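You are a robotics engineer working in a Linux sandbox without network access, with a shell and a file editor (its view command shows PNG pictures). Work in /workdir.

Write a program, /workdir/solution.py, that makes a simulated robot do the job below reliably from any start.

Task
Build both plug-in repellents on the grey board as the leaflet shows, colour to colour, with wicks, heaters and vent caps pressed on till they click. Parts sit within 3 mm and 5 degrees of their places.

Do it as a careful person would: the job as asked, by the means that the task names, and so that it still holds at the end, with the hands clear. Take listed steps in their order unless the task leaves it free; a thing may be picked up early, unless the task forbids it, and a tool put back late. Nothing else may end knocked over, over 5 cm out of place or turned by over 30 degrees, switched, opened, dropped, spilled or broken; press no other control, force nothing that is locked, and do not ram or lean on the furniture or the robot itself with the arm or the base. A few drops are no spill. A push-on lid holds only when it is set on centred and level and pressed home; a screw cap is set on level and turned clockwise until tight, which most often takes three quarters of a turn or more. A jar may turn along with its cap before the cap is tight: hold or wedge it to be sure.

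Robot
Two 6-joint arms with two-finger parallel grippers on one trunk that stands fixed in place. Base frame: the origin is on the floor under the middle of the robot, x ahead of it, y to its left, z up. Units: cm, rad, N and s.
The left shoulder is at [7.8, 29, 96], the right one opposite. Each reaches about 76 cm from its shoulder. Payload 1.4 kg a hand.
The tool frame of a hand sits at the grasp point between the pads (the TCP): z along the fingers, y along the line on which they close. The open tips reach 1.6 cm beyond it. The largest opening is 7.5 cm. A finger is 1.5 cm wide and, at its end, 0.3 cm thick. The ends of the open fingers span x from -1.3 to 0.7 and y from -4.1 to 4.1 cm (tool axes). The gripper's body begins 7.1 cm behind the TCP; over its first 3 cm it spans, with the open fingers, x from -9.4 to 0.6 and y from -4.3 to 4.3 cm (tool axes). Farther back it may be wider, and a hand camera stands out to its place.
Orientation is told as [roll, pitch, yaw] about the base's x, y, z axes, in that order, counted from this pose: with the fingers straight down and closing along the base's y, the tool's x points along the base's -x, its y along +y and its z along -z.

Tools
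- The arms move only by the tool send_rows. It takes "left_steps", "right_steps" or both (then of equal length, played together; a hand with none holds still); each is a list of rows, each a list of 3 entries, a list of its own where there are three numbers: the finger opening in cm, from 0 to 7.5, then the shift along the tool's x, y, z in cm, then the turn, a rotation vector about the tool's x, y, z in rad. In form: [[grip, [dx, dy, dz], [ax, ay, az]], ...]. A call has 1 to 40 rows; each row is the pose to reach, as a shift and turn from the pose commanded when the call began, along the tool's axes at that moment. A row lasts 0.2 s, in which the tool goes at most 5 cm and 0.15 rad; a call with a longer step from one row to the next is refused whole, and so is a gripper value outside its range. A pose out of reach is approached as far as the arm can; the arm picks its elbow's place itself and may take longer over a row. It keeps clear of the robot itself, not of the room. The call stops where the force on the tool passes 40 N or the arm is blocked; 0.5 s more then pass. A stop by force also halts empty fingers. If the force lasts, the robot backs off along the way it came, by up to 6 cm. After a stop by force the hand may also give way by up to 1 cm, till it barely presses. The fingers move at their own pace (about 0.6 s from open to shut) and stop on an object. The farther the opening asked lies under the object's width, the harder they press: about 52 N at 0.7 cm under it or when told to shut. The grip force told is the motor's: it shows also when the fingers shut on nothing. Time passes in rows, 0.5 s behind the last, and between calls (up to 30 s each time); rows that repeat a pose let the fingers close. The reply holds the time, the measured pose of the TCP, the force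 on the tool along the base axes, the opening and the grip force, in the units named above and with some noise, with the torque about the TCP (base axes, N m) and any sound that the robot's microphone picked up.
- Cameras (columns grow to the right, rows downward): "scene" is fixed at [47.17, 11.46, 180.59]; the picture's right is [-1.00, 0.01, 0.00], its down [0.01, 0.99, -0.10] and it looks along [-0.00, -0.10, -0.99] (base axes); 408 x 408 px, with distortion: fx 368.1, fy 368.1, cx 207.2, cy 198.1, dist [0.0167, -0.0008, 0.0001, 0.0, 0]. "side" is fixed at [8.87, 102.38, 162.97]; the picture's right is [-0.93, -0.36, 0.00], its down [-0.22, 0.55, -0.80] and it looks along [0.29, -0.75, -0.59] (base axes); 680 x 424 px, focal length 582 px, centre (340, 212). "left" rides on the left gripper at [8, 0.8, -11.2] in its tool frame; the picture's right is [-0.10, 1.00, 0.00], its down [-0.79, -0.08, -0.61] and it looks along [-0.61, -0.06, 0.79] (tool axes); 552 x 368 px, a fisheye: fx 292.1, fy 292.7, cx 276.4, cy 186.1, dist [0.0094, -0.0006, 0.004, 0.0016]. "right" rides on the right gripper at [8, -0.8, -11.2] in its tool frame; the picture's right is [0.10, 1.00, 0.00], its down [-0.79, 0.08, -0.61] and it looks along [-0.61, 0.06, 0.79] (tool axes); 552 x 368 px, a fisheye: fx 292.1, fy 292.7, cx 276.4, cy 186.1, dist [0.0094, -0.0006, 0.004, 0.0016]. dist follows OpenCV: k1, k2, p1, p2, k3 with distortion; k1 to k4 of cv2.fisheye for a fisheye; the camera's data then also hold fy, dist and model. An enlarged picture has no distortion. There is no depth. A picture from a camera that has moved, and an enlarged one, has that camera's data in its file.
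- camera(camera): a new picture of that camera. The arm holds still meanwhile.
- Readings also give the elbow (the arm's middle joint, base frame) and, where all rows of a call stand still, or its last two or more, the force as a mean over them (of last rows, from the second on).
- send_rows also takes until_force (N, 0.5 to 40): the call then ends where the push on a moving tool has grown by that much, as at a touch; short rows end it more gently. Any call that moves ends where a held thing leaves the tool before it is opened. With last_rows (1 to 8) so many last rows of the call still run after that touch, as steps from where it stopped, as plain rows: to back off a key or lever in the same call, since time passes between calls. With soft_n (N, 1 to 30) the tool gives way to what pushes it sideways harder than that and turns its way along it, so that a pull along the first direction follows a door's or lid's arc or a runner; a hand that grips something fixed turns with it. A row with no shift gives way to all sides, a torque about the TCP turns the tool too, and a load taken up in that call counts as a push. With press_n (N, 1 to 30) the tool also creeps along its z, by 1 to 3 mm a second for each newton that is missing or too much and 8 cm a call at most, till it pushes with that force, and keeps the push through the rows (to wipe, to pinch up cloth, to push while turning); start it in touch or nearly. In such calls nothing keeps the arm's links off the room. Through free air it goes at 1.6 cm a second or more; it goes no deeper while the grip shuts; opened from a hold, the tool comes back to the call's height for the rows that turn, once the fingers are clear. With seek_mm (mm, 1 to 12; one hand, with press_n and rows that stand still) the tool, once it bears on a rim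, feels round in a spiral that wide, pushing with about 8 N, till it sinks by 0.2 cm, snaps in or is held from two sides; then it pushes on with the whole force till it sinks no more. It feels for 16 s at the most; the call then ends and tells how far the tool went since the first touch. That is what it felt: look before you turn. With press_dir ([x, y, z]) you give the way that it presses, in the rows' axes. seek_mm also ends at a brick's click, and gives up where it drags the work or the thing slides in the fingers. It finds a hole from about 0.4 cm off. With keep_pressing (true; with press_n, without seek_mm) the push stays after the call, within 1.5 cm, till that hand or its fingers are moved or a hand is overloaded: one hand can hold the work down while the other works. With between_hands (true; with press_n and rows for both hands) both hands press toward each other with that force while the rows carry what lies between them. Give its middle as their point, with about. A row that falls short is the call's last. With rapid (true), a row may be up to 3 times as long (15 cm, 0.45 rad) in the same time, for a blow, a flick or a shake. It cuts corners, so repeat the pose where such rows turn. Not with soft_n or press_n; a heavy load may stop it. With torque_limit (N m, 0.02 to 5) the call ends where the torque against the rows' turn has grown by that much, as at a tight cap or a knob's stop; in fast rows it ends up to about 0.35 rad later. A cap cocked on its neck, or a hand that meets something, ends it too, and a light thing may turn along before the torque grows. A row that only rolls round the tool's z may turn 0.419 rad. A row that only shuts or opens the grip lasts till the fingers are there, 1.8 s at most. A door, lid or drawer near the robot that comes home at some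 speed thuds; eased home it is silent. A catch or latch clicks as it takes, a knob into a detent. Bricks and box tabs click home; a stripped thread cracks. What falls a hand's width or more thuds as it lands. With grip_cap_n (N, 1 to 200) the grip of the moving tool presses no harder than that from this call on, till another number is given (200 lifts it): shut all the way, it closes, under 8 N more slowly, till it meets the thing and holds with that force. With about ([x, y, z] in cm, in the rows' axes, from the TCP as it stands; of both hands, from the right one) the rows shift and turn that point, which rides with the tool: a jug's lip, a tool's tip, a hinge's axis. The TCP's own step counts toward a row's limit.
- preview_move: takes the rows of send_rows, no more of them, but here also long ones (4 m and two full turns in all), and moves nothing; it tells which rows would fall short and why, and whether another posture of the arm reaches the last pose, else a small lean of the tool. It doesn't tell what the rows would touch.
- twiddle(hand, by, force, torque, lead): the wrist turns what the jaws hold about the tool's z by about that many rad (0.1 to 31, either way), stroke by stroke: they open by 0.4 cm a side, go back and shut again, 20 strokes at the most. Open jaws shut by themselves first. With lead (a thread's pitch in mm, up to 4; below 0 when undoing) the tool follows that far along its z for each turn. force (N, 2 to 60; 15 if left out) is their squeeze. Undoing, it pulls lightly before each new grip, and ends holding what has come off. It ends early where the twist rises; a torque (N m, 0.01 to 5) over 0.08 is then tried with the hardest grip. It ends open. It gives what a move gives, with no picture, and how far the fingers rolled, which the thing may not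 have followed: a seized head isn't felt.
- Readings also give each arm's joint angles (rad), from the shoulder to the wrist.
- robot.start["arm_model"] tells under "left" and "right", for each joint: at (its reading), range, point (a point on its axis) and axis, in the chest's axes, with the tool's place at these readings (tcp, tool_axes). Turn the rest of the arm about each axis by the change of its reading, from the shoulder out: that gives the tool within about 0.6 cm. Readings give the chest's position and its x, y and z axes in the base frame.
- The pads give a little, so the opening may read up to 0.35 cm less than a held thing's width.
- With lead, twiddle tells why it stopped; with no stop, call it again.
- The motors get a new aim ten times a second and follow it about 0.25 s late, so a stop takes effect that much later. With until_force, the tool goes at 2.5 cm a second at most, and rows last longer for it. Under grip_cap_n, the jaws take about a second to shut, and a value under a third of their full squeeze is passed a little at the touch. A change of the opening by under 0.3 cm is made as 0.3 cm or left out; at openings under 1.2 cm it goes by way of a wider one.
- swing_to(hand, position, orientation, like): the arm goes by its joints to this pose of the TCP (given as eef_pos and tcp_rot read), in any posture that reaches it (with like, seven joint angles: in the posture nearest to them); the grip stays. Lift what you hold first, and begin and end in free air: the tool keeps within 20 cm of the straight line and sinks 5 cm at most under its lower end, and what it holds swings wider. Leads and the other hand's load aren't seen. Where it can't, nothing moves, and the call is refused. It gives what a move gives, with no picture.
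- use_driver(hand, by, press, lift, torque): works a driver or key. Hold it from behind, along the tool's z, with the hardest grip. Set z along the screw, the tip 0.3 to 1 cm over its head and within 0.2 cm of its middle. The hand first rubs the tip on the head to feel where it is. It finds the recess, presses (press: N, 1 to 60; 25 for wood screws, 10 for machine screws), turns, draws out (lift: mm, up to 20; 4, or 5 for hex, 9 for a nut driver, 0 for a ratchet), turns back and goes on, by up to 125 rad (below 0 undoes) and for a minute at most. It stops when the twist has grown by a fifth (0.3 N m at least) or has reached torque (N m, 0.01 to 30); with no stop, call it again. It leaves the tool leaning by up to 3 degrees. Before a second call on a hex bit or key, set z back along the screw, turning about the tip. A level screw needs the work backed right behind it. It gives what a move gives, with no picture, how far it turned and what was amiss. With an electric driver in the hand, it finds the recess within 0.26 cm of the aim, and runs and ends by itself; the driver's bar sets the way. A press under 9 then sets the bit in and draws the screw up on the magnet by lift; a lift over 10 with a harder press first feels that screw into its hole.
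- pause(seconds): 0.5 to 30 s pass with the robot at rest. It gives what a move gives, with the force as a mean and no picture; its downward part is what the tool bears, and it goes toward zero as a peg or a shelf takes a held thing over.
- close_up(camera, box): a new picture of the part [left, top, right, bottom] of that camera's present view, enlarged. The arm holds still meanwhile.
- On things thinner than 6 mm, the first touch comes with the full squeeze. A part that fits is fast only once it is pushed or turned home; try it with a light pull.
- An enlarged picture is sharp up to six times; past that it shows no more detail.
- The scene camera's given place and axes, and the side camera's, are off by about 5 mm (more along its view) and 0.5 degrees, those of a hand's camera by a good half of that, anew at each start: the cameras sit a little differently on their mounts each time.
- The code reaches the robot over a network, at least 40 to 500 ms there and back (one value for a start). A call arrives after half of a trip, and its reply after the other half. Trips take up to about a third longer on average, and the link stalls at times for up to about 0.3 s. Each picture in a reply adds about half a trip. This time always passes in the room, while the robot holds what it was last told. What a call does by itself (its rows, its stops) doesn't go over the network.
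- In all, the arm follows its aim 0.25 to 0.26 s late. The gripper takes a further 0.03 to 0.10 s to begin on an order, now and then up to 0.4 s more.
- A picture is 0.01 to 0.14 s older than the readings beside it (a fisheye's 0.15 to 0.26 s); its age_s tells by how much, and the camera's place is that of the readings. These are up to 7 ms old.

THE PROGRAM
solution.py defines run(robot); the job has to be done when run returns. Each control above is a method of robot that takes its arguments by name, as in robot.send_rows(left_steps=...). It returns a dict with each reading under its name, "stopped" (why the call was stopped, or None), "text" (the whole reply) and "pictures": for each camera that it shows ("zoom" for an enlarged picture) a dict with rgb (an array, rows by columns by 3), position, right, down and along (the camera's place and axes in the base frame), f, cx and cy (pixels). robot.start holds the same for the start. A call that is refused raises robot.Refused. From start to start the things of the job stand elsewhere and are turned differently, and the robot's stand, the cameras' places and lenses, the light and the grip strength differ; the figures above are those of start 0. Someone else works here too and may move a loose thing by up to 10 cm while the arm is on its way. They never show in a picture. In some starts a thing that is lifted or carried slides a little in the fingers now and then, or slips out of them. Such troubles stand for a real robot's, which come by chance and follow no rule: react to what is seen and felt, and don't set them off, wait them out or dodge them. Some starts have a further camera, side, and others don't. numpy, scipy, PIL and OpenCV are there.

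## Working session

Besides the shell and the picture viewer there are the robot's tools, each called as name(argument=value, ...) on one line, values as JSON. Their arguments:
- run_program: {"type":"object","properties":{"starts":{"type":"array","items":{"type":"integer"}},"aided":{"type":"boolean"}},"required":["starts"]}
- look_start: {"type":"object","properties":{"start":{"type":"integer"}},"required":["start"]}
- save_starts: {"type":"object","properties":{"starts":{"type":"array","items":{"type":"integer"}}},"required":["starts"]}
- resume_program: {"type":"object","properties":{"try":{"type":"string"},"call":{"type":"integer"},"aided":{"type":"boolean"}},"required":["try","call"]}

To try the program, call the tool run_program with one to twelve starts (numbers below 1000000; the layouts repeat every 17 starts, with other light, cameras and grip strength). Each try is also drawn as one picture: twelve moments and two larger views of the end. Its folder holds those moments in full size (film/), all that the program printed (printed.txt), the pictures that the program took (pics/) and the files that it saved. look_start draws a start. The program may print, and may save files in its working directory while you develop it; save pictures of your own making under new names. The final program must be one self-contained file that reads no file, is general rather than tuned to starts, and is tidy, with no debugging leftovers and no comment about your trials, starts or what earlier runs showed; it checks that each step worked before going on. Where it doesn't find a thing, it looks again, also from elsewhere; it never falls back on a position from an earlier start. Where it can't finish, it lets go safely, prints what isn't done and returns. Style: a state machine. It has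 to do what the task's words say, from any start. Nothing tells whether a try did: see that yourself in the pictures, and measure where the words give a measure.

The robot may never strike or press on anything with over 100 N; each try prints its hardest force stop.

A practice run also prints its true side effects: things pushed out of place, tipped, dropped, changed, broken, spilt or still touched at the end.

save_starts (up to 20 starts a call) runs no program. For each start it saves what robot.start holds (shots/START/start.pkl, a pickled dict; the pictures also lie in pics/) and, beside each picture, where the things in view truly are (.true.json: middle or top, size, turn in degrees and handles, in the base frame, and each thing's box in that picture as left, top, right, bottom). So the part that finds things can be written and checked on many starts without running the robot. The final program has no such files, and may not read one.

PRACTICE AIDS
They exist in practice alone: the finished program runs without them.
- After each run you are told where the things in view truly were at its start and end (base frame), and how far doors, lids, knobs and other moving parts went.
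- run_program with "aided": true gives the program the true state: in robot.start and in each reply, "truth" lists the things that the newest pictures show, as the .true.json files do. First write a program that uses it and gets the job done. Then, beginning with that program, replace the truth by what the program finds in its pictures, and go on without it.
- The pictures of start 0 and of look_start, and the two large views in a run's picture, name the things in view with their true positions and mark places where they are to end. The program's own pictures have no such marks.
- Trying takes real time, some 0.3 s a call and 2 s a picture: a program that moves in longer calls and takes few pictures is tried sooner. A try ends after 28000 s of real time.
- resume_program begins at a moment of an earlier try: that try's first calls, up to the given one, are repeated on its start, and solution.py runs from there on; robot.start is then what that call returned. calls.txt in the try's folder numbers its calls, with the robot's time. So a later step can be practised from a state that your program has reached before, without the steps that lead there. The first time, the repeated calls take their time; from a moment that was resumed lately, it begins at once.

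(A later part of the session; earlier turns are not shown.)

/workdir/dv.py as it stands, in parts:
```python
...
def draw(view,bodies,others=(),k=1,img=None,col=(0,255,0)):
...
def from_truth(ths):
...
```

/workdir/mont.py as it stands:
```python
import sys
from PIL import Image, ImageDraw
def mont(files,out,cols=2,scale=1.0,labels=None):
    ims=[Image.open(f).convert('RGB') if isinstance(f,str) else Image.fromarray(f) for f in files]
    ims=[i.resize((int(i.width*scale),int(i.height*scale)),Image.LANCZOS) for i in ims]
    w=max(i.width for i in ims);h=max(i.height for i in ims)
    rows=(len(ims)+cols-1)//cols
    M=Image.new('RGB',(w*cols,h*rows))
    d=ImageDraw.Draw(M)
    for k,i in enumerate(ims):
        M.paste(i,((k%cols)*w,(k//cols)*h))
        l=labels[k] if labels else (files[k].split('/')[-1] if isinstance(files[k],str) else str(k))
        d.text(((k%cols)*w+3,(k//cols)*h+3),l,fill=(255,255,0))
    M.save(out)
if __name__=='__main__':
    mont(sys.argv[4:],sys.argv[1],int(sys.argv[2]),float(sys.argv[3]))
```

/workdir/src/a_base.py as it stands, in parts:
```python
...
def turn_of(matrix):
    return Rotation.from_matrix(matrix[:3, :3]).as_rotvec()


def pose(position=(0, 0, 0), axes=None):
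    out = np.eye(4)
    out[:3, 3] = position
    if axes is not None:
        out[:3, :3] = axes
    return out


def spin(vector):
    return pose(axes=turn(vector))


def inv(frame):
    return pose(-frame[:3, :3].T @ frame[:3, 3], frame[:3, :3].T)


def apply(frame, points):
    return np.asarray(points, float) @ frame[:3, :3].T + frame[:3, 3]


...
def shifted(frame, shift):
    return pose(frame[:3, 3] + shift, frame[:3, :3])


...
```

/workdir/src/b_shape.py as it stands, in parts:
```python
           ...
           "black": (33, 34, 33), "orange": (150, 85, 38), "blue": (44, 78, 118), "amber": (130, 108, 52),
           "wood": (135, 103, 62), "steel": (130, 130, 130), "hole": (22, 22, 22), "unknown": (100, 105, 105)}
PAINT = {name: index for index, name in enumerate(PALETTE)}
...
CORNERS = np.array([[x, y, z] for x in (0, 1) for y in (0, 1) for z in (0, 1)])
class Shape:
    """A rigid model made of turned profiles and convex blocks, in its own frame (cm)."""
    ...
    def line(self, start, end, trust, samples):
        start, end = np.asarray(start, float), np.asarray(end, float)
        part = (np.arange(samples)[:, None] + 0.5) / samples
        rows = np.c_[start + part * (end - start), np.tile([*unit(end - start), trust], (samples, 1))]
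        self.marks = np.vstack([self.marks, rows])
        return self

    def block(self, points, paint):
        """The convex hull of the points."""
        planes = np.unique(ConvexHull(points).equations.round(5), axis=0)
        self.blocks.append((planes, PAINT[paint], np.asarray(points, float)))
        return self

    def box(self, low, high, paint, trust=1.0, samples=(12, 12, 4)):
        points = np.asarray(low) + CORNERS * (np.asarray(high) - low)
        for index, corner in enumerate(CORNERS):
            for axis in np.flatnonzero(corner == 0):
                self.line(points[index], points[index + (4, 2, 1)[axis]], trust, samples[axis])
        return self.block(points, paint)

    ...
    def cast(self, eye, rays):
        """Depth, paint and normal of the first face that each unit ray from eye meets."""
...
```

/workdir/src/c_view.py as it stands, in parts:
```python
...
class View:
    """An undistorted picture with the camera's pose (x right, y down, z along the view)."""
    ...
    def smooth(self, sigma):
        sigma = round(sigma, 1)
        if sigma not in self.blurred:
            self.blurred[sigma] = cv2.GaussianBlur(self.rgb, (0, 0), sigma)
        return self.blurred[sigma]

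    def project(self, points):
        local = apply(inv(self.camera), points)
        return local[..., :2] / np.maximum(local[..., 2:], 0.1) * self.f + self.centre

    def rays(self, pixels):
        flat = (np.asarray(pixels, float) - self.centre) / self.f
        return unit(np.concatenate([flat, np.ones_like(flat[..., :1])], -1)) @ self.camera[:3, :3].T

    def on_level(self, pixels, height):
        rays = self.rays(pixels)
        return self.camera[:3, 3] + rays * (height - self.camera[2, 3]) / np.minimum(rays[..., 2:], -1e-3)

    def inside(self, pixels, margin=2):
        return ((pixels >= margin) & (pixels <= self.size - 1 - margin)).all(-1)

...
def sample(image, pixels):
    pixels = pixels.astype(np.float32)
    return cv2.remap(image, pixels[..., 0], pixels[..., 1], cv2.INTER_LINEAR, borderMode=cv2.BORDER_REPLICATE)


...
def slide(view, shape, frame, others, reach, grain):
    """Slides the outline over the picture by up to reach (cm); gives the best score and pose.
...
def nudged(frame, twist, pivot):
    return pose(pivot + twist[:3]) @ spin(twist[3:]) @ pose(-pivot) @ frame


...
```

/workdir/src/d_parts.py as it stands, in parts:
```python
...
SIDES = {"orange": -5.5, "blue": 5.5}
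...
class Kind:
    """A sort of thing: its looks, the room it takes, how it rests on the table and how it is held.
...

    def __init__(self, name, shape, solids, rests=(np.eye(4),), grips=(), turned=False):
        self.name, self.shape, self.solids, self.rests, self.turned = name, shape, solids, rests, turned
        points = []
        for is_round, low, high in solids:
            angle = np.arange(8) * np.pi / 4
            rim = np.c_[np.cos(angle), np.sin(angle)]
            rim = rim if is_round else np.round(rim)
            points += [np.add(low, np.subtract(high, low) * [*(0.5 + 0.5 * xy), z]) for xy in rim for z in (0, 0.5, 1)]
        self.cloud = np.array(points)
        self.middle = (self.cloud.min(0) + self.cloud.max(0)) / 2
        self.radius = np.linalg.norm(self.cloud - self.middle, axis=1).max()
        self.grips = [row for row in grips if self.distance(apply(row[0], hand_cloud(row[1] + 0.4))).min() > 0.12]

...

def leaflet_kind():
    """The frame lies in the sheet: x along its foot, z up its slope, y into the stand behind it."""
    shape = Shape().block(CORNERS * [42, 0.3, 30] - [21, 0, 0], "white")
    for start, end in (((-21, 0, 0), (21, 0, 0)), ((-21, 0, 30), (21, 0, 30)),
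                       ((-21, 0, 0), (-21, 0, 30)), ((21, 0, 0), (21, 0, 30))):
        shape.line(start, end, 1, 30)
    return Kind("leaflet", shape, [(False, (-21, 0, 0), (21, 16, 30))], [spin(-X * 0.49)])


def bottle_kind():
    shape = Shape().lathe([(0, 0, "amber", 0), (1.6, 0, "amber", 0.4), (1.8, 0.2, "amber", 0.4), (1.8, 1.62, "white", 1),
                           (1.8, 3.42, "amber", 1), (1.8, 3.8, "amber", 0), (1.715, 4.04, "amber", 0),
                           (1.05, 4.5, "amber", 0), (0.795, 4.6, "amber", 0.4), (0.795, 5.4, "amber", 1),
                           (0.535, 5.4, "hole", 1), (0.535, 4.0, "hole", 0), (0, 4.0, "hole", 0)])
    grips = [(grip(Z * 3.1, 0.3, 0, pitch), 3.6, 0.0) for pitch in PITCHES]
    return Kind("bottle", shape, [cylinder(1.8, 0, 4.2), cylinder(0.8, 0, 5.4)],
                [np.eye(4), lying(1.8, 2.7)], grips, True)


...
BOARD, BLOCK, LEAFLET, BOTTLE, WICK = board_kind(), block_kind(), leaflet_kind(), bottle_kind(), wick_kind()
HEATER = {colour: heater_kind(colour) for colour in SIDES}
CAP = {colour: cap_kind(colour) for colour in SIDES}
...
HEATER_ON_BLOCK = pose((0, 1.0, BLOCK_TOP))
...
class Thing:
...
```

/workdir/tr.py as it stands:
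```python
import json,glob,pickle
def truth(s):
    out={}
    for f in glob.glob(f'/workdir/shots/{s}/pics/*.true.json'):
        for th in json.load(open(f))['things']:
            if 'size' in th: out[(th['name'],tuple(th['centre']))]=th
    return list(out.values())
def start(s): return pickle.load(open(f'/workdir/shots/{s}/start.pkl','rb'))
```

```bash
cd /workdir && cat > src/e_find.py <<'E'


# ---------------------------------------------------------------- finding things by their colours

# Per paint, against the table's colour: log red/green, log blue/green, their spread, and the range of log brightness.
HUES = {"table": (0.0, 0.0, 0.04, -0.8, 0.4), "white": (0.15, 0.055, 0.05, -0.25, 1.0),
        "plate": (0.08, 0.12, 0.045, -1.3, -0.15), "grey": (0.08, 0.12, 0.06, -1.5, -0.05),
        "black": (0.05, 0.03, 0.15, -4.0, -0.75), "orange": (0.62, -0.47, 0.1, -1.8, 0.3),
        "blue": (-0.27, 0.41, 0.08, -1.8, 0.1), "amber": (0.3, -0.4, 0.055, -1.2, 0.3),
        "wood": (0.33, -0.25, 0.045, -1.1, 0.3)}
KEY_PAINT = {"leaflet": "white", "board": "white", "block": "wood", "bottle": "amber", "wick": "white"}
WORK_AREA = np.array([[17.0, -48.0], [88.0, 64.0]])


def grid(xs, ys):
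    return np.stack(np.meshgrid(xs, ys), -1)


def on_table(points):
    return np.concatenate([points, np.full_like(points[..., :1], TABLE_Z, float)], -1)


class Paints:
    """How well (0..1) each pixel of a view fits each paint."""

    def __init__(self, view):
        self.view = view
        logs = np.log(view.smooth(0.5) + 8.0)
        tone = np.stack([logs[..., 0] - logs[..., 1], logs[..., 2] - logs[..., 1], logs.mean(-1)], -1)
        some, table = tone[::3, ::3].reshape(-1, 3), np.array([-0.2, -0.07, 4.7])
        for width in (0.12, 0.07, 0.04, 0.04):
            near = (np.linalg.norm((some - table)[:, :2], axis=1) < width) & (some[:, 2] > 3.9)
            table = np.median(some[near], axis=0) if near.sum() > 50 else table
        tone = (tone - table).astype(np.float32)
        neutral, self.maps = np.float32(HUES["white"][:2]), {}
        for name, (red, blue, spread, dark, light) in HUES.items():
            wanted, hue = np.float32([red, blue]) - neutral, tone[..., :2] - neutral
            if np.linalg.norm(wanted) > 0.25:
                wanted = np.clip(hue @ wanted / (wanted @ wanted), 0.6, 1.6)[..., None] * wanted
            beyond = np.maximum(np.maximum(dark - tone[..., 2], tone[..., 2] - light), 0)
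            self.maps[PAINT[name]] = 1 / (1 + (((hue - wanted) ** 2).sum(-1) / (1.5 * spread) ** 2 + (beyond / 0.2) ** 2) ** 2)

    def bare(self, spots, radius):
        """Whether the table shows, and nothing else, within radius of each spot."""
        offsets = grid(*[np.linspace(-radius, radius, 9)] * 2).reshape(-1, 2)
        pixels = self.view.project(on_table(spots[:, None] + offsets[np.linalg.norm(offsets, axis=1) <= radius]))
        return ((sample(self.maps[PAINT["table"]], pixels) > 0.3) & self.view.inside(pixels)).mean(1) > 0.96

    def patch(self, kind, middle, reach, known):
        """The paints on a grid of pixels about a place, blanked where known things hide it or account for it."""
        view = self.view
        depth = apply(inv(view.camera), middle)[2]
        cell = max(kind.radius / 16, depth / view.f)
        edge = int(reach / cell) + 1
        count = int(kind.radius / cell) + 4 + edge
        step = cell * view.f / depth
        pixels = view.project(middle) + step * grid(*[np.arange(-count, count + 1)] * 2)
        near = [thing.body for thing in known if np.linalg.norm(view.project(thing.middle) - pixels[count, count])
                < 1.5 * (count * step + thing.kind.radius * view.f / depth)]
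        taken = np.isfinite(view.cast(near, pixels.reshape(-1, 2))[0]).reshape(pixels.shape[:2]) | ~view.inside(pixels, 0)
        spread = step / 4 * np.array([[1, 1], [1, -1], [-1, 1], [-1, -1]])
        maps = {paint: np.where(taken, 0.2, sum(sample(image, pixels + d) for d in spread) / 4).astype(np.float32)
                for paint, image in self.maps.items()}
        return pixels, maps, edge

    def match(self, kind, frames, reach, known=()):
        """The best score (0..1) and pose for a thing within reach (cm) of any of these poses, which share a place."""
        view, best = self.view, (0.0, frames[0])
        pixels, maps, edge = self.patch(kind, apply(frames[0], kind.middle), reach, known)
        inner = pixels[edge:-edge, edge:-edge]
        for frame in frames:
            depth, paint, _ = view.cast([(kind.shape, frame)], inner.reshape(-1, 2))
            paint, body = paint.reshape(inner.shape[:2]), np.isfinite(depth).reshape(inner.shape[:2])
            logs, total, spill, kernel = 0.0, 0.0, 0.0, np.ones((3, 3), np.uint8)
            close = cv2.dilate(np.uint8(body), kernel)
            ring = cv2.dilate(close, kernel, iterations=2) - close
            for index in set(paint[body]) & set(maps):
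                mask = np.float32(body & (paint == index))
                weight = mask.sum() ** 0.5
                logs = logs + weight * np.log(0.03 + cv2.matchTemplate(maps[index], mask / mask.sum(), cv2.TM_CCORR))
                spill = spill + cv2.matchTemplate(maps[index], np.float32(ring * cv2.dilate(mask, kernel, iterations=3)),
                                                  cv2.TM_CCORR)
                total += weight
            if total and ring.any():
                scores = np.exp(logs / total) * np.clip(1 - spill / ring.sum(), 0, 1)
                row, column = np.unravel_index(scores.argmax(), scores.shape)
                if scores[row, column] > best[0]:
                    middle = apply(frame, kind.middle)
                    moved = view.project(middle) + pixels[row, column] - pixels[edge, edge]
                    best = float(scores[row, column]), shifted(frame, view.on_level(moved, middle[2]) - middle)
        return best

    def polish(self, kind, frame, reach, known=()):
        """The best match near a pose, which may also turn about the vertical."""
        for step in (0.1, 0.035):
            frames = [turned_about(frame, kind.middle, step * k) for k in ([0] if is_spinless(kind, frame) else (0, -1, 1))]
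            score, frame = self.match(kind, frames, reach, known)
        return score, frame

    def search(self, kind, key, rests, known):
        """Likely poses for a thing of this kind anywhere on the table, as (score, pose), the best first."""
        view, cell, found = self.view, max(5.0, 0.7 * kind.radius), []
        height = TABLE_Z + apply(rests[0], kind.middle)[2]
        pixels = np.argwhere(cv2.erode(self.maps[PAINT[key]], np.ones((2, 2))) > 0.5)[:, ::-1].astype(float)
        pixels = pixels[::len(pixels) // 6000 + 1]
        pixels = pixels[~np.isfinite(view.cast([thing.body for thing in known], pixels)[0])]
        spots = view.on_level(pixels, height)[:, :2]
        spots = spots[((spots > WORK_AREA[0]) & (spots < WORK_AREA[1])).all(1)]
        cells, counts = np.unique(np.round(spots / cell), axis=0, return_counts=True)
        for spot in cell * cells[np.argsort(-counts)[:60]]:
            for rest in rests:
                base = shifted(rest, [*(spot - apply(rest, kind.middle)[:2]), TABLE_Z])
                angles = [0.0] if is_spinless(kind, rest) else np.radians(np.arange(0, 360, 15))
                found.append(self.match(kind, [turned_about(base, kind.middle, a) for a in angles], 0.75 * cell, known))
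        picked = []
        for score, frame in sorted(found, key=lambda row: -row[0])[:8]:
            if all(np.linalg.norm(apply(frame, kind.middle) - apply(other, kind.middle)) > 2 for _, other in picked):
                picked.append(self.polish(kind, frame, 0.15 * kind.radius + 0.5, known))
        return sorted(picked, key=lambda row: -row[0])


def is_spinless(kind, frame):
    return kind.turned and abs(frame[2, 2]) > 0.9


def turned_about(frame, point, angle):
    """The pose turned about the vertical through a point of its own."""
    return nudged(frame, np.r_[0, 0, 0, 0, 0, angle], apply(frame, point))
E
cat > c2.py <<'E'
from dv import *
ims=[]
for s in [int(a) for a in sys.argv[2:]]:
    st=tr.start(s); v=View(st['pictures'][sys.argv[1]]); T=from_truth(tr.truth(s)); t0=time.time(); P=Paints(v)
    known=[]; line=f'{s}: '
    for kind,key,rests,n in [(LEAFLET,'white',LEAFLET.rests,1),(BOARD,'white',BOARD.rests,1)]+[(HEATER[c],c,[pose(Z*4.7)],1) for c in SIDES]+[(BLOCK,'wood',BLOCK.rests,2)]+[(CAP[c],c,CAP[c].rests[:1],1) for c in SIDES]+[(BOTTLE,'amber',BOTTLE.rests[:1],2),(WICK,'white',WICK.rests,2)]:
        t1=time.time(); f=P.search(kind,key,rests,known); line+=f'| {kind.name[:3]}'
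        for k,(sc,fr) in enumerate(f[:n+1]):
            c=[t for t in T if t.kind is kind]
            if c:
                t=min(c,key=lambda t:np.linalg.norm(t.pose[:3,3]-fr[:3,3])); e=np.linalg.norm(t.pose[:3,3]-fr[:3,3]); a=np.degrees(np.arccos(np.clip(t.pose[:3,2]@fr[:3,2],-1,1)) if kind.turned else np.linalg.norm(turn_of(t.pose@inv(fr))))
            else: e=a=0
            line+=(' %.2f'%sc+('!' if e>2.2 or a>10 else '')) if k<n else ' (%.2f)'%sc
            if k<n and sc>0.25: known.append(Thing(kind,fr))
    print(line,'%.1fs'%(time.time()-t0))
    ims.append(draw(v,[t.body for t in known],k=1))
mont(ims,'v/a.png',4 if sys.argv[1]=='scene' else 3)
E
python3 c2.py scene 0 1 2 3 4 5 6 7 8 9 10 11 12 13 14 15
```

```text
0: | lea 0.64 (0.63)| boa 0.62 (0.60)| hea 0.66 (0.57)| hea 0.81 (0.49)| blo 0.62! 0.61! (0.56)| cap 0.87 (0.58)| cap 0.68 (0.53)| bot 0.47 0.43 (0.25)| wic 0.55! 0.53! (0.47) 16.1s
1: | lea 0.61 (0.59)| boa 0.59! (0.59)| hea 0.53! (0.49)| hea 0.57 (0.54)| blo 0.23! 0.17! (0.16)| cap 0.95 (0.68)| cap 0.93 (0.58)| bot 0.47 0.40 (0.21)| wic 0.53! 0.50! (0.41) 15.3s
2: | lea 0.71 (0.71)| boa 0.66 (0.66)| hea 0.63 (0.57)| hea 0.83 (0.45)| blo 0.62! 0.61! (0.59)| cap 0.93 (0.42)| cap 0.86 (0.24)| bot 0.61 0.40 (0.25)| wic 0.81 0.76 (0.51) 13.9s
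3: | lea 0.67 (0.66)| boa 0.61 (0.61)| hea 0.67 (0.60)| hea 0.88 (0.23)| blo 0.58! 0.57!| cap 0.94| cap 0.94| bot 0.54 0.40 (0.21)| wic 0.79 0.69 (0.60) 12.7s
4: | lea 0.60 (0.57)| boa 0.72 (0.71)| hea 0.58! (0.56)| hea 0.56 (0.42)| blo 0.58! 0.58! (0.55)| cap 0.94 (0.35)| cap 0.92| bot 0.46 0.45 (0.23)| wic 0.80 0.43! (0.39) 12.9s
5: | lea 0.66 (0.66)| boa 0.60 (0.34)| hea 0.68 (0.59)| hea 0.80 (0.27)| blo 0.57! 0.56! (0.55)| cap 0.93 (0.22)| cap 0.93| bot 0.45 0.43| wic 0.76 0.65 (0.44) 13.5s
6: | lea 0.74 (0.72)| boa 0.60 (0.59)| hea 0.63 (0.58)| hea 0.82 (0.23)| blo 0.60! 0.57!| cap 0.82 (0.21)| cap 0.89| bot 0.48 0.36| wic 0.43! 0.42! (0.41) 15.1s
7: | lea 0.59 (0.58)| boa 0.69 (0.31)| hea 0.63 (0.62)| hea 0.79 (0.56)| blo 0.62! 0.61! (0.36)| cap 0.93 (0.58)| cap 0.93 (0.53)| bot 0.66 0.45 (0.24)| wic 0.76 0.73 (0.50) 14.1s
8: | lea 0.61 (0.60)| boa 0.74 (0.74)| hea 0.57! (0.54)| hea 0.75 (0.45)| blo 0.64! 0.50!| cap 0.95 (0.58)| cap 0.94 (0.54)| bot 0.48 0.45 (0.20)| wic 0.46! 0.45! (0.43) 17.4s
9: | lea 0.73! (0.71)| boa 0.61 (0.61)| hea 0.64 (0.60)| hea 0.82 (0.39)| blo 0.61! 0.56!| cap 0.94 (0.25)| cap 0.86 (0.23)| bot 0.56 0.37| wic 0.51! 0.50! (0.50) 14.7s
10: | lea 0.56! (0.55)| boa 0.72 (0.69)| hea 0.57! (0.56)| hea 0.79 (0.44)| blo 0.64! 0.62! (0.50)| cap 0.94 (0.62)| cap 0.92 (0.57)| bot 0.50 0.27! (0.23)| wic 0.50! 0.49! (0.45) 17.8s
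11: | lea 0.62 (0.58)| boa 0.47 (0.33)| hea 0.60! (0.54)| hea 0.41! (0.39)| blo 0.59! 0.59! (0.58)| cap 0.96 (0.62)| cap 0.93 (0.75)| bot 0.49 0.48 (0.24)| wic 0.49! 0.49! (0.43) 17.4s
12: | lea| boa| hea 0.19 (0.18)| hea 0.16! (0.13)| blo 0.20! 0.19! (0.19)| cap 0.67 (0.58)| cap 0.39! (0.28)| bot 0.21! 0.19! (0.18)| wic 3.3s
13: | lea 0.58! (0.56)| boa 0.49 (0.44)| hea 0.58! (0.58)| hea 0.56 (0.50)| blo 0.57! 0.57! (0.57)| cap 0.94 (0.66)| cap 0.88 (0.51)| bot 0.49 0.46 (0.26)| wic 0.48! 0.47! (0.47) 17.1s
14: | lea 0.67 (0.67)| boa 0.58 (0.34)| hea 0.73 (0.54)| hea 0.81 (0.34)| blo 0.60! 0.59! (0.55)| cap 0.93 (0.44)| cap 0.90 (0.28)| bot 0.47 0.37| wic 0.52! 0.50! (0.43) 13.6s
15: | lea 0.68! (0.67)| boa 0.65 (0.64)| hea 0.75 (0.54)| hea 0.84 (0.42)| blo 0.62! 0.62! (0.54)| cap 0.78 (0.42)| cap 0.56 (0.27)| bot 0.46 0.29| wic 0.50! 0.45! (0.44) 14.6s
```

View /workdir/v/a.png

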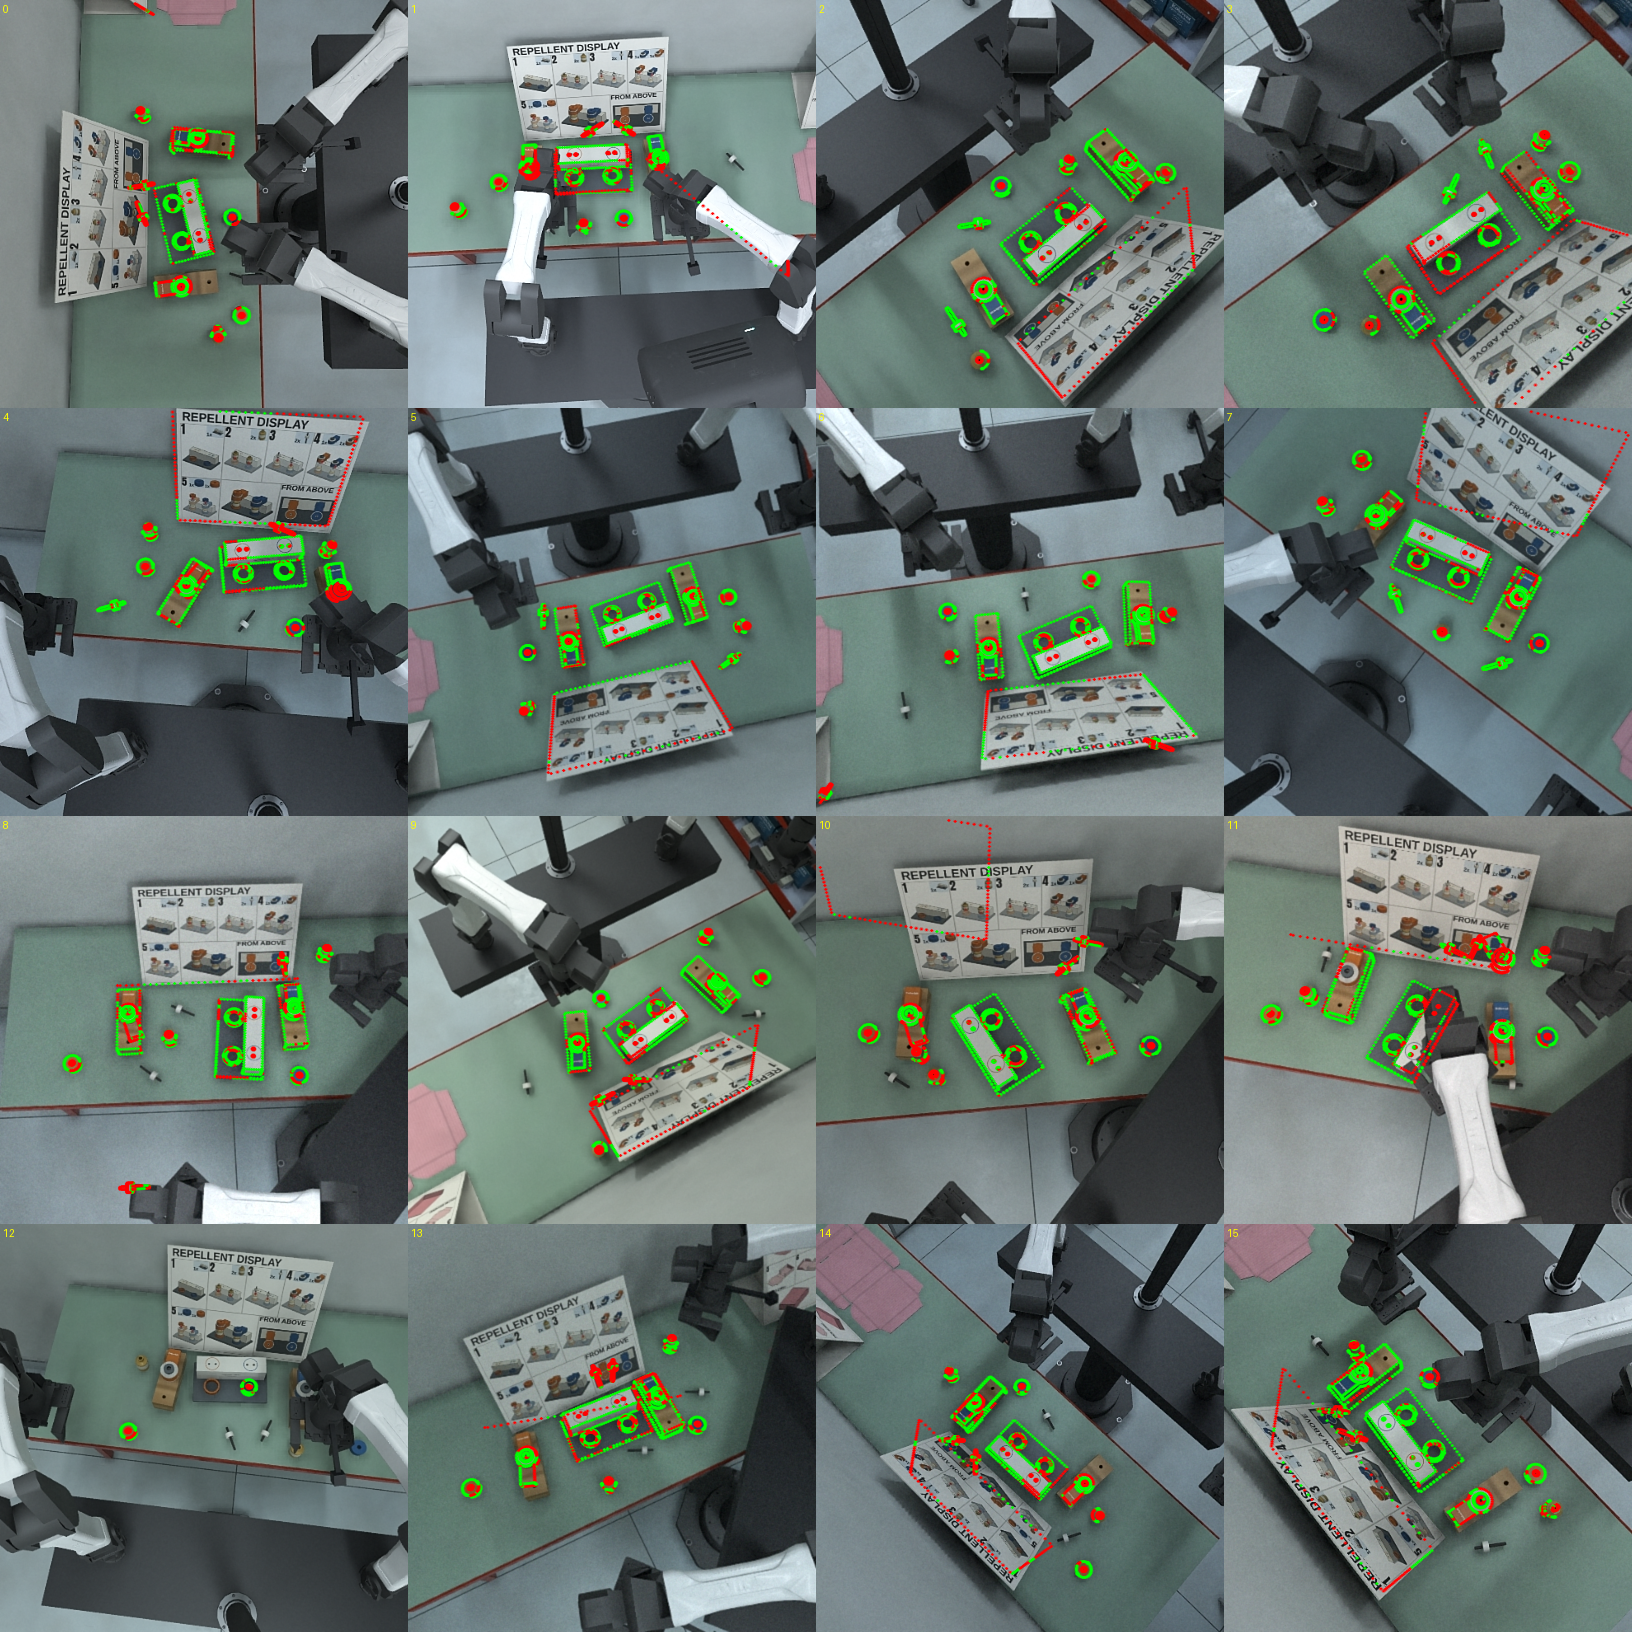

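```bash
cd /workdir && cat > c3.py <<'E'
from dv import *
ims=[]
for s in (9,15,25,42,13,30):
    st=tr.start(s); T=from_truth(tr.truth(s)); L=[t for t in T if t.kind is LEAFLET][0]
    v=View(st['pictures']['scene'])
    # align on the other things first
    d=[]
    for t in T:
        if t.kind.name in('cap','heater','board'):
            sc,P=slide(v,t.kind.shape,t.pose,[o.body for o in T if o is not t],1.8,0.3)
            if sc>.5: d.append(P[:3,3]-t.pose[:3,3])
    F=shifted(L.pose,np.median(d,0))
    g=grid(np.arange(-24,24,0.1),np.arange(33,-3,-0.1)); pts=np.stack([g[...,0],0*g[...,0],g[...,1]],-1)
    im=sample(v.rgb,v.project(apply(F,pts))).astype(np.uint8).copy()
    cv2.rectangle(im,(30,30),(450,330),(255,0,0),1); ims.append(im)
mont(ims,'v/a.png',3)
E
python3 c3.py
```

```text
(no output)
```

View /workdir/v/a.png

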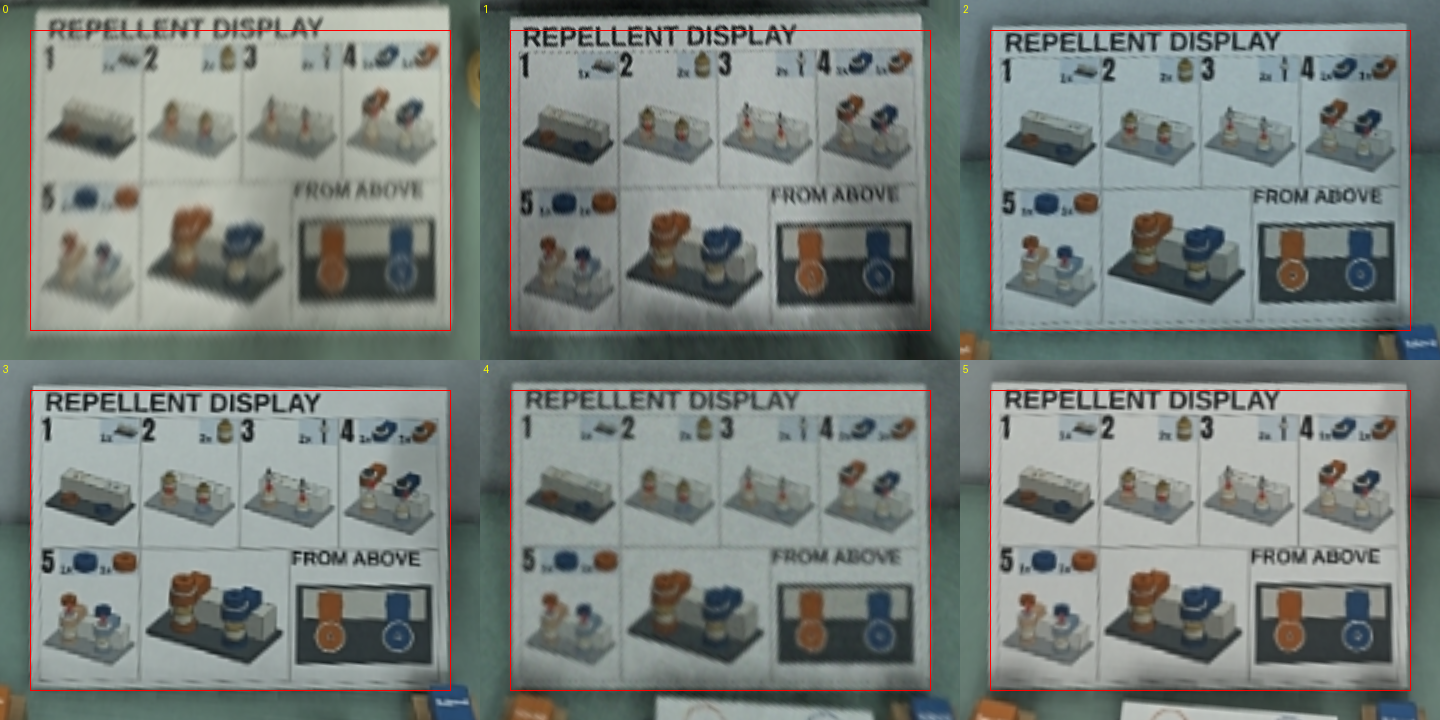

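```bash
cd /workdir && python3 - <<'E'
import re
p='src/d_parts.py'; s=open(p).read()
a=s.index('def leaflet_kind'); b=s.index('def bottle_kind')
s=s[:a]+'''def leaflet_kind():
    """The frame lies in the sheet: x along its foot, z up its slope, y into the stand behind it."""
    shape = Shape().block(CORNERS * [42, 0.2, 30.6] - [21, 0, 0], "white")
    corners = [(-21, 0, 0), (21, 0, 0), (21, 0, 30.6), (-21, 0, 30.6)]
    for start, end in zip(corners, corners[1:] + corners[:1]):
        shape.line(start, end, 1, 30)
    shape.box((5.7, -0.01, 2.6), (19.4, 0.1, 7.2), "ink", 0).box((-7, -0.01, 4.3), (2, 0.1, 10), "ink", 0)
    return Kind("leaflet", shape, [(False, (-21, 0, 0), (21, 14, 30.6))], [spin(-X * np.pi / 6)], middle=(0, 0, 15.3))


'''+s[b:]
s=s.replace('grips=(), turned=False):','grips=(), turned=False, middle=None):')
s=s.replace('''self.middle = (self.cloud.min(0) + self.cloud.max(0)) / 2
''','''self.middle = np.array(middle) if middle else (self.cloud.min(0) + self.cloud.max(0)) / 2
''')
open(p,'w').write(s)
p='src/b_shape.py'; s=open(p).read()
s=s.replace('"hole": (22, 22, 22), ','"hole": (22, 22, 22), "ink": (60, 60, 60),\n           ')
open(p,'w').write(s)
E
cat > src/e_find.py <<'E'


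# ---------------------------------------------------------------- finding things by their colours

# Per paint, against the table's colour: log red/green, log blue/green, their spread, and the range of log brightness.
HUES = {"table": (0.0, 0.0, 0.045, -0.9, 0.5), "white": (0.15, 0.055, 0.055, -0.3, 1.0),
        "plate": (0.08, 0.12, 0.045, -1.3, -0.15), "grey": (0.08, 0.12, 0.06, -1.5, -0.05),
        "black": (0.05, 0.03, 0.15, -4.0, -0.75), "orange": (0.62, -0.47, 0.1, -1.8, 0.3),
        "blue": (-0.27, 0.41, 0.08, -1.8, 0.1), "amber": (0.3, -0.4, 0.06, -1.2, 0.3),
        "wood": (0.33, -0.25, 0.05, -1.1, 0.3), "ink": (0.15, 0.05, 0.4, -4.0, -0.45)}
WORK_AREA = np.array([[17.0, -48.0], [88.0, 64.0]])


def grid(xs, ys):
    return np.stack(np.meshgrid(xs, ys), -1)


def on_table(points):
    return np.concatenate([points, np.full_like(points[..., :1], TABLE_Z, float)], -1)


def is_spinless(kind, frame):
    return kind.turned and abs(frame[2, 2]) > 0.9


def turned_about(frame, point, angle):
    """The pose turned about the vertical through a point of its own."""
    return nudged(frame, np.r_[0, 0, 0, 0, 0, angle], apply(frame, point))


class Paints:
    """How well (0..1) each pixel of a view fits each paint. The green of the table sets the white balance."""

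    def __init__(self, view):
        self.view, self.maps = view, {}
        logs = np.log(view.smooth(0.5) + 8.0)
        tone = np.stack([logs[..., 0] - logs[..., 1], logs[..., 2] - logs[..., 1], logs.mean(-1)], -1)
        some = tone[::3, ::3].reshape(-1, 3)
        some, table = some[(some[:, 2] > 3.9) & (some[:, 0] < -0.11)], np.array([-0.21, -0.07, 4.7])
        for width in (0.09, 0.06, 0.04, 0.04):
            near = np.linalg.norm((some - table)[:, :2], axis=1) < width
            table = np.median(some[near], axis=0) if near.sum() > 50 else table
        tone, neutral = np.float32(tone - table), np.float32(HUES["white"][:2])
        for name, (red, blue, spread, dark, light) in HUES.items():
            wanted, hue = np.float32([red, blue]) - neutral, tone[..., :2] - neutral
            if np.linalg.norm(wanted) > 0.25:
                wanted = np.clip(hue @ wanted / (wanted @ wanted), 0.6, 1.6)[..., None] * wanted
            beyond = np.maximum(np.maximum(dark - tone[..., 2], tone[..., 2] - light), 0)
            misfit = ((hue - wanted) ** 2).sum(-1) / (1.5 * spread) ** 2 + (beyond / 0.2) ** 2
            self.maps[name] = 1 / (1 + misfit ** 2)

    def bare(self, spots, radius):
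        """Whether the table shows, and nothing else, within radius of each spot."""
        offsets = grid(*[np.linspace(-radius, radius, 9)] * 2).reshape(-1, 2)
        pixels = self.view.project(on_table(spots[:, None] + offsets[np.linalg.norm(offsets, axis=1) <= radius]))
        return ((sample(self.maps["table"], pixels) > 0.3) & self.view.inside(pixels)).mean(1) > 0.96

    def patch(self, kind, frame, reach, known):
        """The paints on a grid of pixels about a pose. Known things count as table, and hide what they stand over."""
        view, middle = self.view, apply(frame, kind.middle)
        scale = view.f / max(apply(inv(view.camera), middle)[2], 5.0)
        cell = max(kind.radius / 16, 1 / scale)
        edge = int(reach / cell) + 1
        count = int(kind.radius / cell) + 4 + edge
        pixels = view.project(middle) + cell * scale * grid(*[np.arange(-count, count + 1)] * 2)
        near = [thing.body for thing in known if np.linalg.norm(view.project(thing.middle) - pixels[count, count])
                < 1.5 * scale * (count * cell + thing.kind.radius)]
        depth = view.cast(near, pixels.reshape(-1, 2))[0].reshape(pixels.shape[:2])
        floor = max(min(frame[2, 3], middle[2] - 1.2), TABLE_Z)
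        hidden = (view.camera[2, 3] + depth * view.rays(pixels)[..., 2] > floor + 0.4) | ~view.inside(pixels, 0)
        spread = cell * scale / 4 * np.array([[1, 1], [1, -1], [-1, 1], [-1, -1]])
        maps = {PAINT[name]: np.float32(np.where(hidden, 0.2, sum(sample(image, pixels + d) for d in spread) / 4))
                for name, image in self.maps.items()}
        maps[PAINT["table"]][np.isfinite(depth)] = 0.8
        return pixels, maps, edge

    def match(self, kind, frames, reach, known=()):
        """The best score (0..1) and pose for a thing within reach (cm) of any of these poses, which share a place."""
        view, best, kernel = self.view, (0.0, frames[0]), np.ones((3, 3), np.uint8)
        pixels, maps, edge = self.patch(kind, frames[0], reach, known)
        inner = pixels[edge:-edge, edge:-edge]
        for frame in frames:
            depth, paint, _ = view.cast([(kind.shape, frame)], inner.reshape(-1, 2))
            paint, body = paint.reshape(inner.shape[:2]), np.uint8(np.isfinite(depth)).reshape(inner.shape[:2])
            ring = cv2.dilate(body, kernel, iterations=3) - cv2.dilate(body, kernel)
            masks = {index: np.float32(ring if index == PAINT["table"] else paint == index)
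                     for index in set(paint.ravel()) & set(maps)}
            weights = {index: mask.sum() ** 0.5 for index, mask in masks.items() if mask.any()}
            if len(weights) < 2:
                continue
            logs = sum(weight * np.log(0.03 + cv2.matchTemplate(maps[index], masks[index], cv2.TM_CCORR) / weight ** 2)
                       for index, weight in weights.items())
            row, column = np.unravel_index(logs.argmax(), logs.shape)
            score = math.exp(logs[row, column] / sum(weights.values()))
            if score > best[0]:
                middle = apply(frame, kind.middle)
                moved = view.project(middle) + pixels[row, column] - pixels[edge, edge]
                best = score, shifted(frame, view.on_level(moved, middle[2]) - middle)
            if best[0] < 0.12:
                break
        return best

    def polish(self, kind, frame, reach, known=()):
        """The best match near a pose, which may also turn about the vertical."""
        for step in (0.1, 0.1, 0.035):
            turns = [0] if is_spinless(kind, frame) else [0, -step, step]
            score, frame = self.match(kind, [turned_about(frame, kind.middle, a) for a in turns], reach, known)
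        return score, frame

    def search(self, kind, rests, known):
        """Likely poses for a thing of this kind anywhere on the table, as (score, pose), the best first."""
        view, cell, found, picked = self.view, max(5.0, 0.6 * kind.radius), [], []
        span = 2 * int(kind.radius * view.f / (view.camera[2, 3] - TABLE_Z) / 1.5) + 1
        seeds = np.ones(view.size[::-1], bool)
        for name in ("table", *kind.paints):
            seeds &= cv2.dilate(cv2.blur(self.maps[name], (2, 2)), np.ones((span, span), np.uint8)) > 0.55
        pixels = np.argwhere(seeds & (self.maps[kind.paints[0]] > 0.6))[:, ::-1].astype(float)
        pixels = pixels[::len(pixels) // 6000 + 1]
        pixels = pixels[~np.isfinite(view.cast([thing.body for thing in known], pixels)[0])]
        spots = view.on_level(pixels, TABLE_Z + apply(rests[0], kind.middle)[2])[:, :2]
        spots = spots[((spots > WORK_AREA[0]) & (spots < WORK_AREA[1])).all(1)]
        for spot in cell * np.unique(np.round(spots / cell), axis=0):
            for rest in rests:
                base = shifted(rest, [*(spot - apply(rest, kind.middle)[:2]), TABLE_Z])
                angles = [0] if is_spinless(kind, rest) else range(-165, -14, 15) if kind is LEAFLET else range(0, 360, 15)
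                frames = [turned_about(base, kind.middle, math.radians(angle)) for angle in angles]
                found.append(self.match(kind, frames, 0.75 * cell, known))
        for score, frame in sorted(found, key=lambda row: -row[0])[:10]:
            if all(np.linalg.norm(apply(frame, kind.middle) - apply(other, kind.middle)) > 0.6 * kind.radius
                   for _, other in picked):
                picked.append(self.polish(kind, frame, 0.15 * kind.radius + 0.5, known))
        return sorted(picked, key=lambda row: -row[0])
E
python3 - <<'E'
p='/workdir/src/d_parts.py'; s=open(p).read()
s=s.replace('def __init__(self, name, shape, solids,','def __init__(self, name, paints, shape, solids,')
s=s.replace('self.name, self.shape, self.solids, self.rests, self.turned = name, shape, solids, rests, turned','self.name, self.paints, self.shape = name, paints, shape\n        self.solids, self.rests, self.turned = solids, rests, turned')
for n,pa in dict(board='("white", "plate")',block='("wood",)',leaflet='("white", "orange", "blue")',bottle='("amber",)',wick='("white", "black")',cap='(colour,)',heater='(colour,)',robot='()').items():
    s=s.replace(f'Kind("{n}", ',f'Kind("{n}", {pa}, ')
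open(p,'w').write(s)
E
cat > c2.py <<'E'
from dv import *
ims=[]
for s in [int(a) for a in sys.argv[2:]]:
    st=tr.start(s); v=View(st['pictures'][sys.argv[1]]); T=from_truth(tr.truth(s)); t0=time.time(); P=Paints(v)
    known=[]; line=f'{s}: '
    for kind,rests,n in [(BOARD,BOARD.rests,1),(LEAFLET,LEAFLET.rests,1),(BLOCK,BLOCK.rests,2)]+[(HEATER[c],[pose(Z*4.7)],1) for c in SIDES]+[(CAP[c],CAP[c].rests[:1],1) for c in SIDES]+[(BOTTLE,BOTTLE.rests[:1],2),(WICK,WICK.rests,2)]:
        t1=time.time()
        if kind.name=='heater':
            f=sorted([P.polish(kind,b.pose@spin(Z*a)@HEATER_ON_BLOCK,2,known) for b in known if b.kind is BLOCK for a in (0,np.pi)],key=lambda r:-r[0])
        else: f=P.search(kind,rests,known)
        line+=f'| {kind.name[:3]}'
        for k,(sc,fr) in enumerate(f[:n+1]):
            c=[t for t in T if t.kind is kind]
            if c:
                t=min(c,key=lambda t:np.linalg.norm(t.pose[:3,3]-fr[:3,3])); e=np.linalg.norm(t.pose[:3,3]-fr[:3,3]); a=np.degrees(np.arccos(np.clip(t.pose[:3,2]@fr[:3,2],-1,1)) if kind.turned else np.linalg.norm(turn_of(t.pose@inv(fr))))
                if kind is BLOCK: a=min(a,180-a)
            else: e=a=0
            line+=(' %.2f'%sc+('!' if e>2.2 or a>10 else '')) if k<n else ' (%.2f)'%sc
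            if k<n and sc>0.3: known.append(Thing(kind,fr))
    print(line,'%.1fs'%(time.time()-t0))
    ims.append(draw(v,[t.body for t in known],k=1))
mont(ims,'v/a.png',4 if sys.argv[1]=='scene' else 3)
E
python3 c2.py scene 0 1 2 3 4 5 6 7 8 9 10 11 12 13 14 15
```

```text
0: | boa 0.76 (0.44)| lea 0.70 (0.67)| blo 0.72 0.69| hea 0.84 (0.84)| hea 0.81 (0.36)| cap 0.85| cap 0.72 (0.43)| bot 0.65 0.65 (0.42)| wic 0.62 0.59! (0.57) 8.9s
1: | boa 0.78! (0.48)| lea 0.69 (0.56)| blo 0.41! 0.41! (0.40)| hea 0.41! (0.37)| hea 0.40! (0.37)| cap 0.92 (0.91)| cap 0.97 (0.56)| bot 0.63 0.62 (0.47)| wic 0.85! 0.60! (0.59) 12.3s
2: | boa 0.77 (0.38)| lea 0.65 (0.65)| blo 0.76 0.71!| hea 0.90 (0.85)| hea 0.82 (0.45)| cap 0.91| cap 0.93| bot 0.72 0.60| wic 0.93 0.91 (0.67) 10.9s
3: | boa 0.77 (0.47)| lea 0.63 (0.56)| blo 0.74 0.70| hea 0.87 (0.84)| hea 0.82 (0.39)| cap 0.91| cap 0.95| bot 0.69 0.59 (0.40)| wic 0.92 0.84 (0.79) 11.4s
4: | boa 0.84 (0.48)| lea 0.71| blo 0.76 0.57!| hea 0.86 (0.83)| hea 0.37! (0.33)| cap 0.93 (0.41)| cap 0.84 (0.67)| bot 0.66 0.65 (0.40)| wic 0.92 0.88 (0.59) 11.2s
5: | boa 0.73 (0.46)| lea 0.73 (0.55)| blo 0.72 0.70| hea 0.83 (0.82)| hea 0.79 (0.37)| cap 0.87| cap 0.97| bot 0.66 0.63| wic 0.91 0.83 (0.78) 9.4s
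6: | boa 0.73 (0.41)| lea 0.73 (0.50)| blo 0.73 0.69| hea 0.88 (0.82)| hea 0.82 (0.44)| cap 0.82| cap 0.94| bot 0.67 0.56 (0.39)| wic 0.90 0.81 (0.67) 10.8s
7: | boa 0.82 (0.47)| lea 0.67 (0.51)| blo 0.74! 0.73! (0.52)| hea 0.84! (0.84)| hea 0.51 (0.51)| cap 0.89 (0.65)| cap 0.97 (0.42)| bot 0.79 0.65 (0.43)| wic 0.90 0.87 (0.60) 10.4s
8: | boa 0.84 (0.46)| lea 0.69 (0.55)| blo 0.74! 0.73| hea 0.85 (0.85)| hea 0.79 (0.36)| cap 0.89 (0.43)| cap 0.97 (0.45)| bot 0.65 0.64 (0.42)| wic 0.89 0.87 (0.79) 9.9s
9: | boa 0.74 (0.74)| lea 0.73 (0.61)| blo 0.77 0.69| hea 0.88 (0.84)| hea 0.83 (0.45)| cap 0.90| cap 0.88| bot 0.70 0.59 (0.41)| wic 0.88 0.87 (0.73) 10.9s
10: | boa 0.84 (0.42)| lea 0.66 (0.55)| blo 0.76! 0.76| hea 0.89 (0.87)| hea 0.83 (0.36)| cap 0.91 (0.50)| cap 0.97 (0.42)| bot 0.68 0.39!| wic 0.87 0.64! (0.61) 9.7s
11: | boa 0.61 (0.47)| lea 0.71 (0.54)| blo 0.75 0.61! (0.60)| hea 0.87! (0.83)| hea 0.36! (0.34)| cap 0.91 (0.52)| cap 0.96 (0.60)| bot 0.59 0.39! (0.39)| wic 0.80! 0.78! (0.77) 10.0s
12: | boa 0.79 (0.44)| lea 0.64| blo 0.77 0.62!| hea 0.86! (0.85)| hea 0.34! (0.31)| cap 0.88 (0.54)| cap 0.86 (0.33)| bot 0.66 0.53 (0.47)| wic 0.87 0.82 (0.67) 10.1s
13: | boa 0.71 (0.42)| lea 0.65 (0.53)| blo 0.74! 0.71| hea 0.84 (0.84)| hea 0.79 (0.40)| cap 0.91 (0.43)| cap 0.95 (0.43)| bot 0.69 0.68 (0.40)| wic 0.88 0.81 (0.66) 9.9s
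14: | boa 0.71 (0.71)| lea 0.70 (0.55)| blo 0.73 0.70| hea 0.82! (0.81)| hea 0.53 (0.38)| cap 0.87 (0.56)| cap 0.96| bot 0.66 0.59 (0.41)| wic 0.89 0.83 (0.78) 9.6s
15: | boa 0.76 (0.76)| lea 0.67 (0.49)| blo 0.71 0.70| hea 0.82 (0.78)| hea 0.83 (0.49)| cap 0.80| cap 0.63| bot 0.63 0.47 (0.39)| wic 0.91 0.87 (0.63) 9.7s
```

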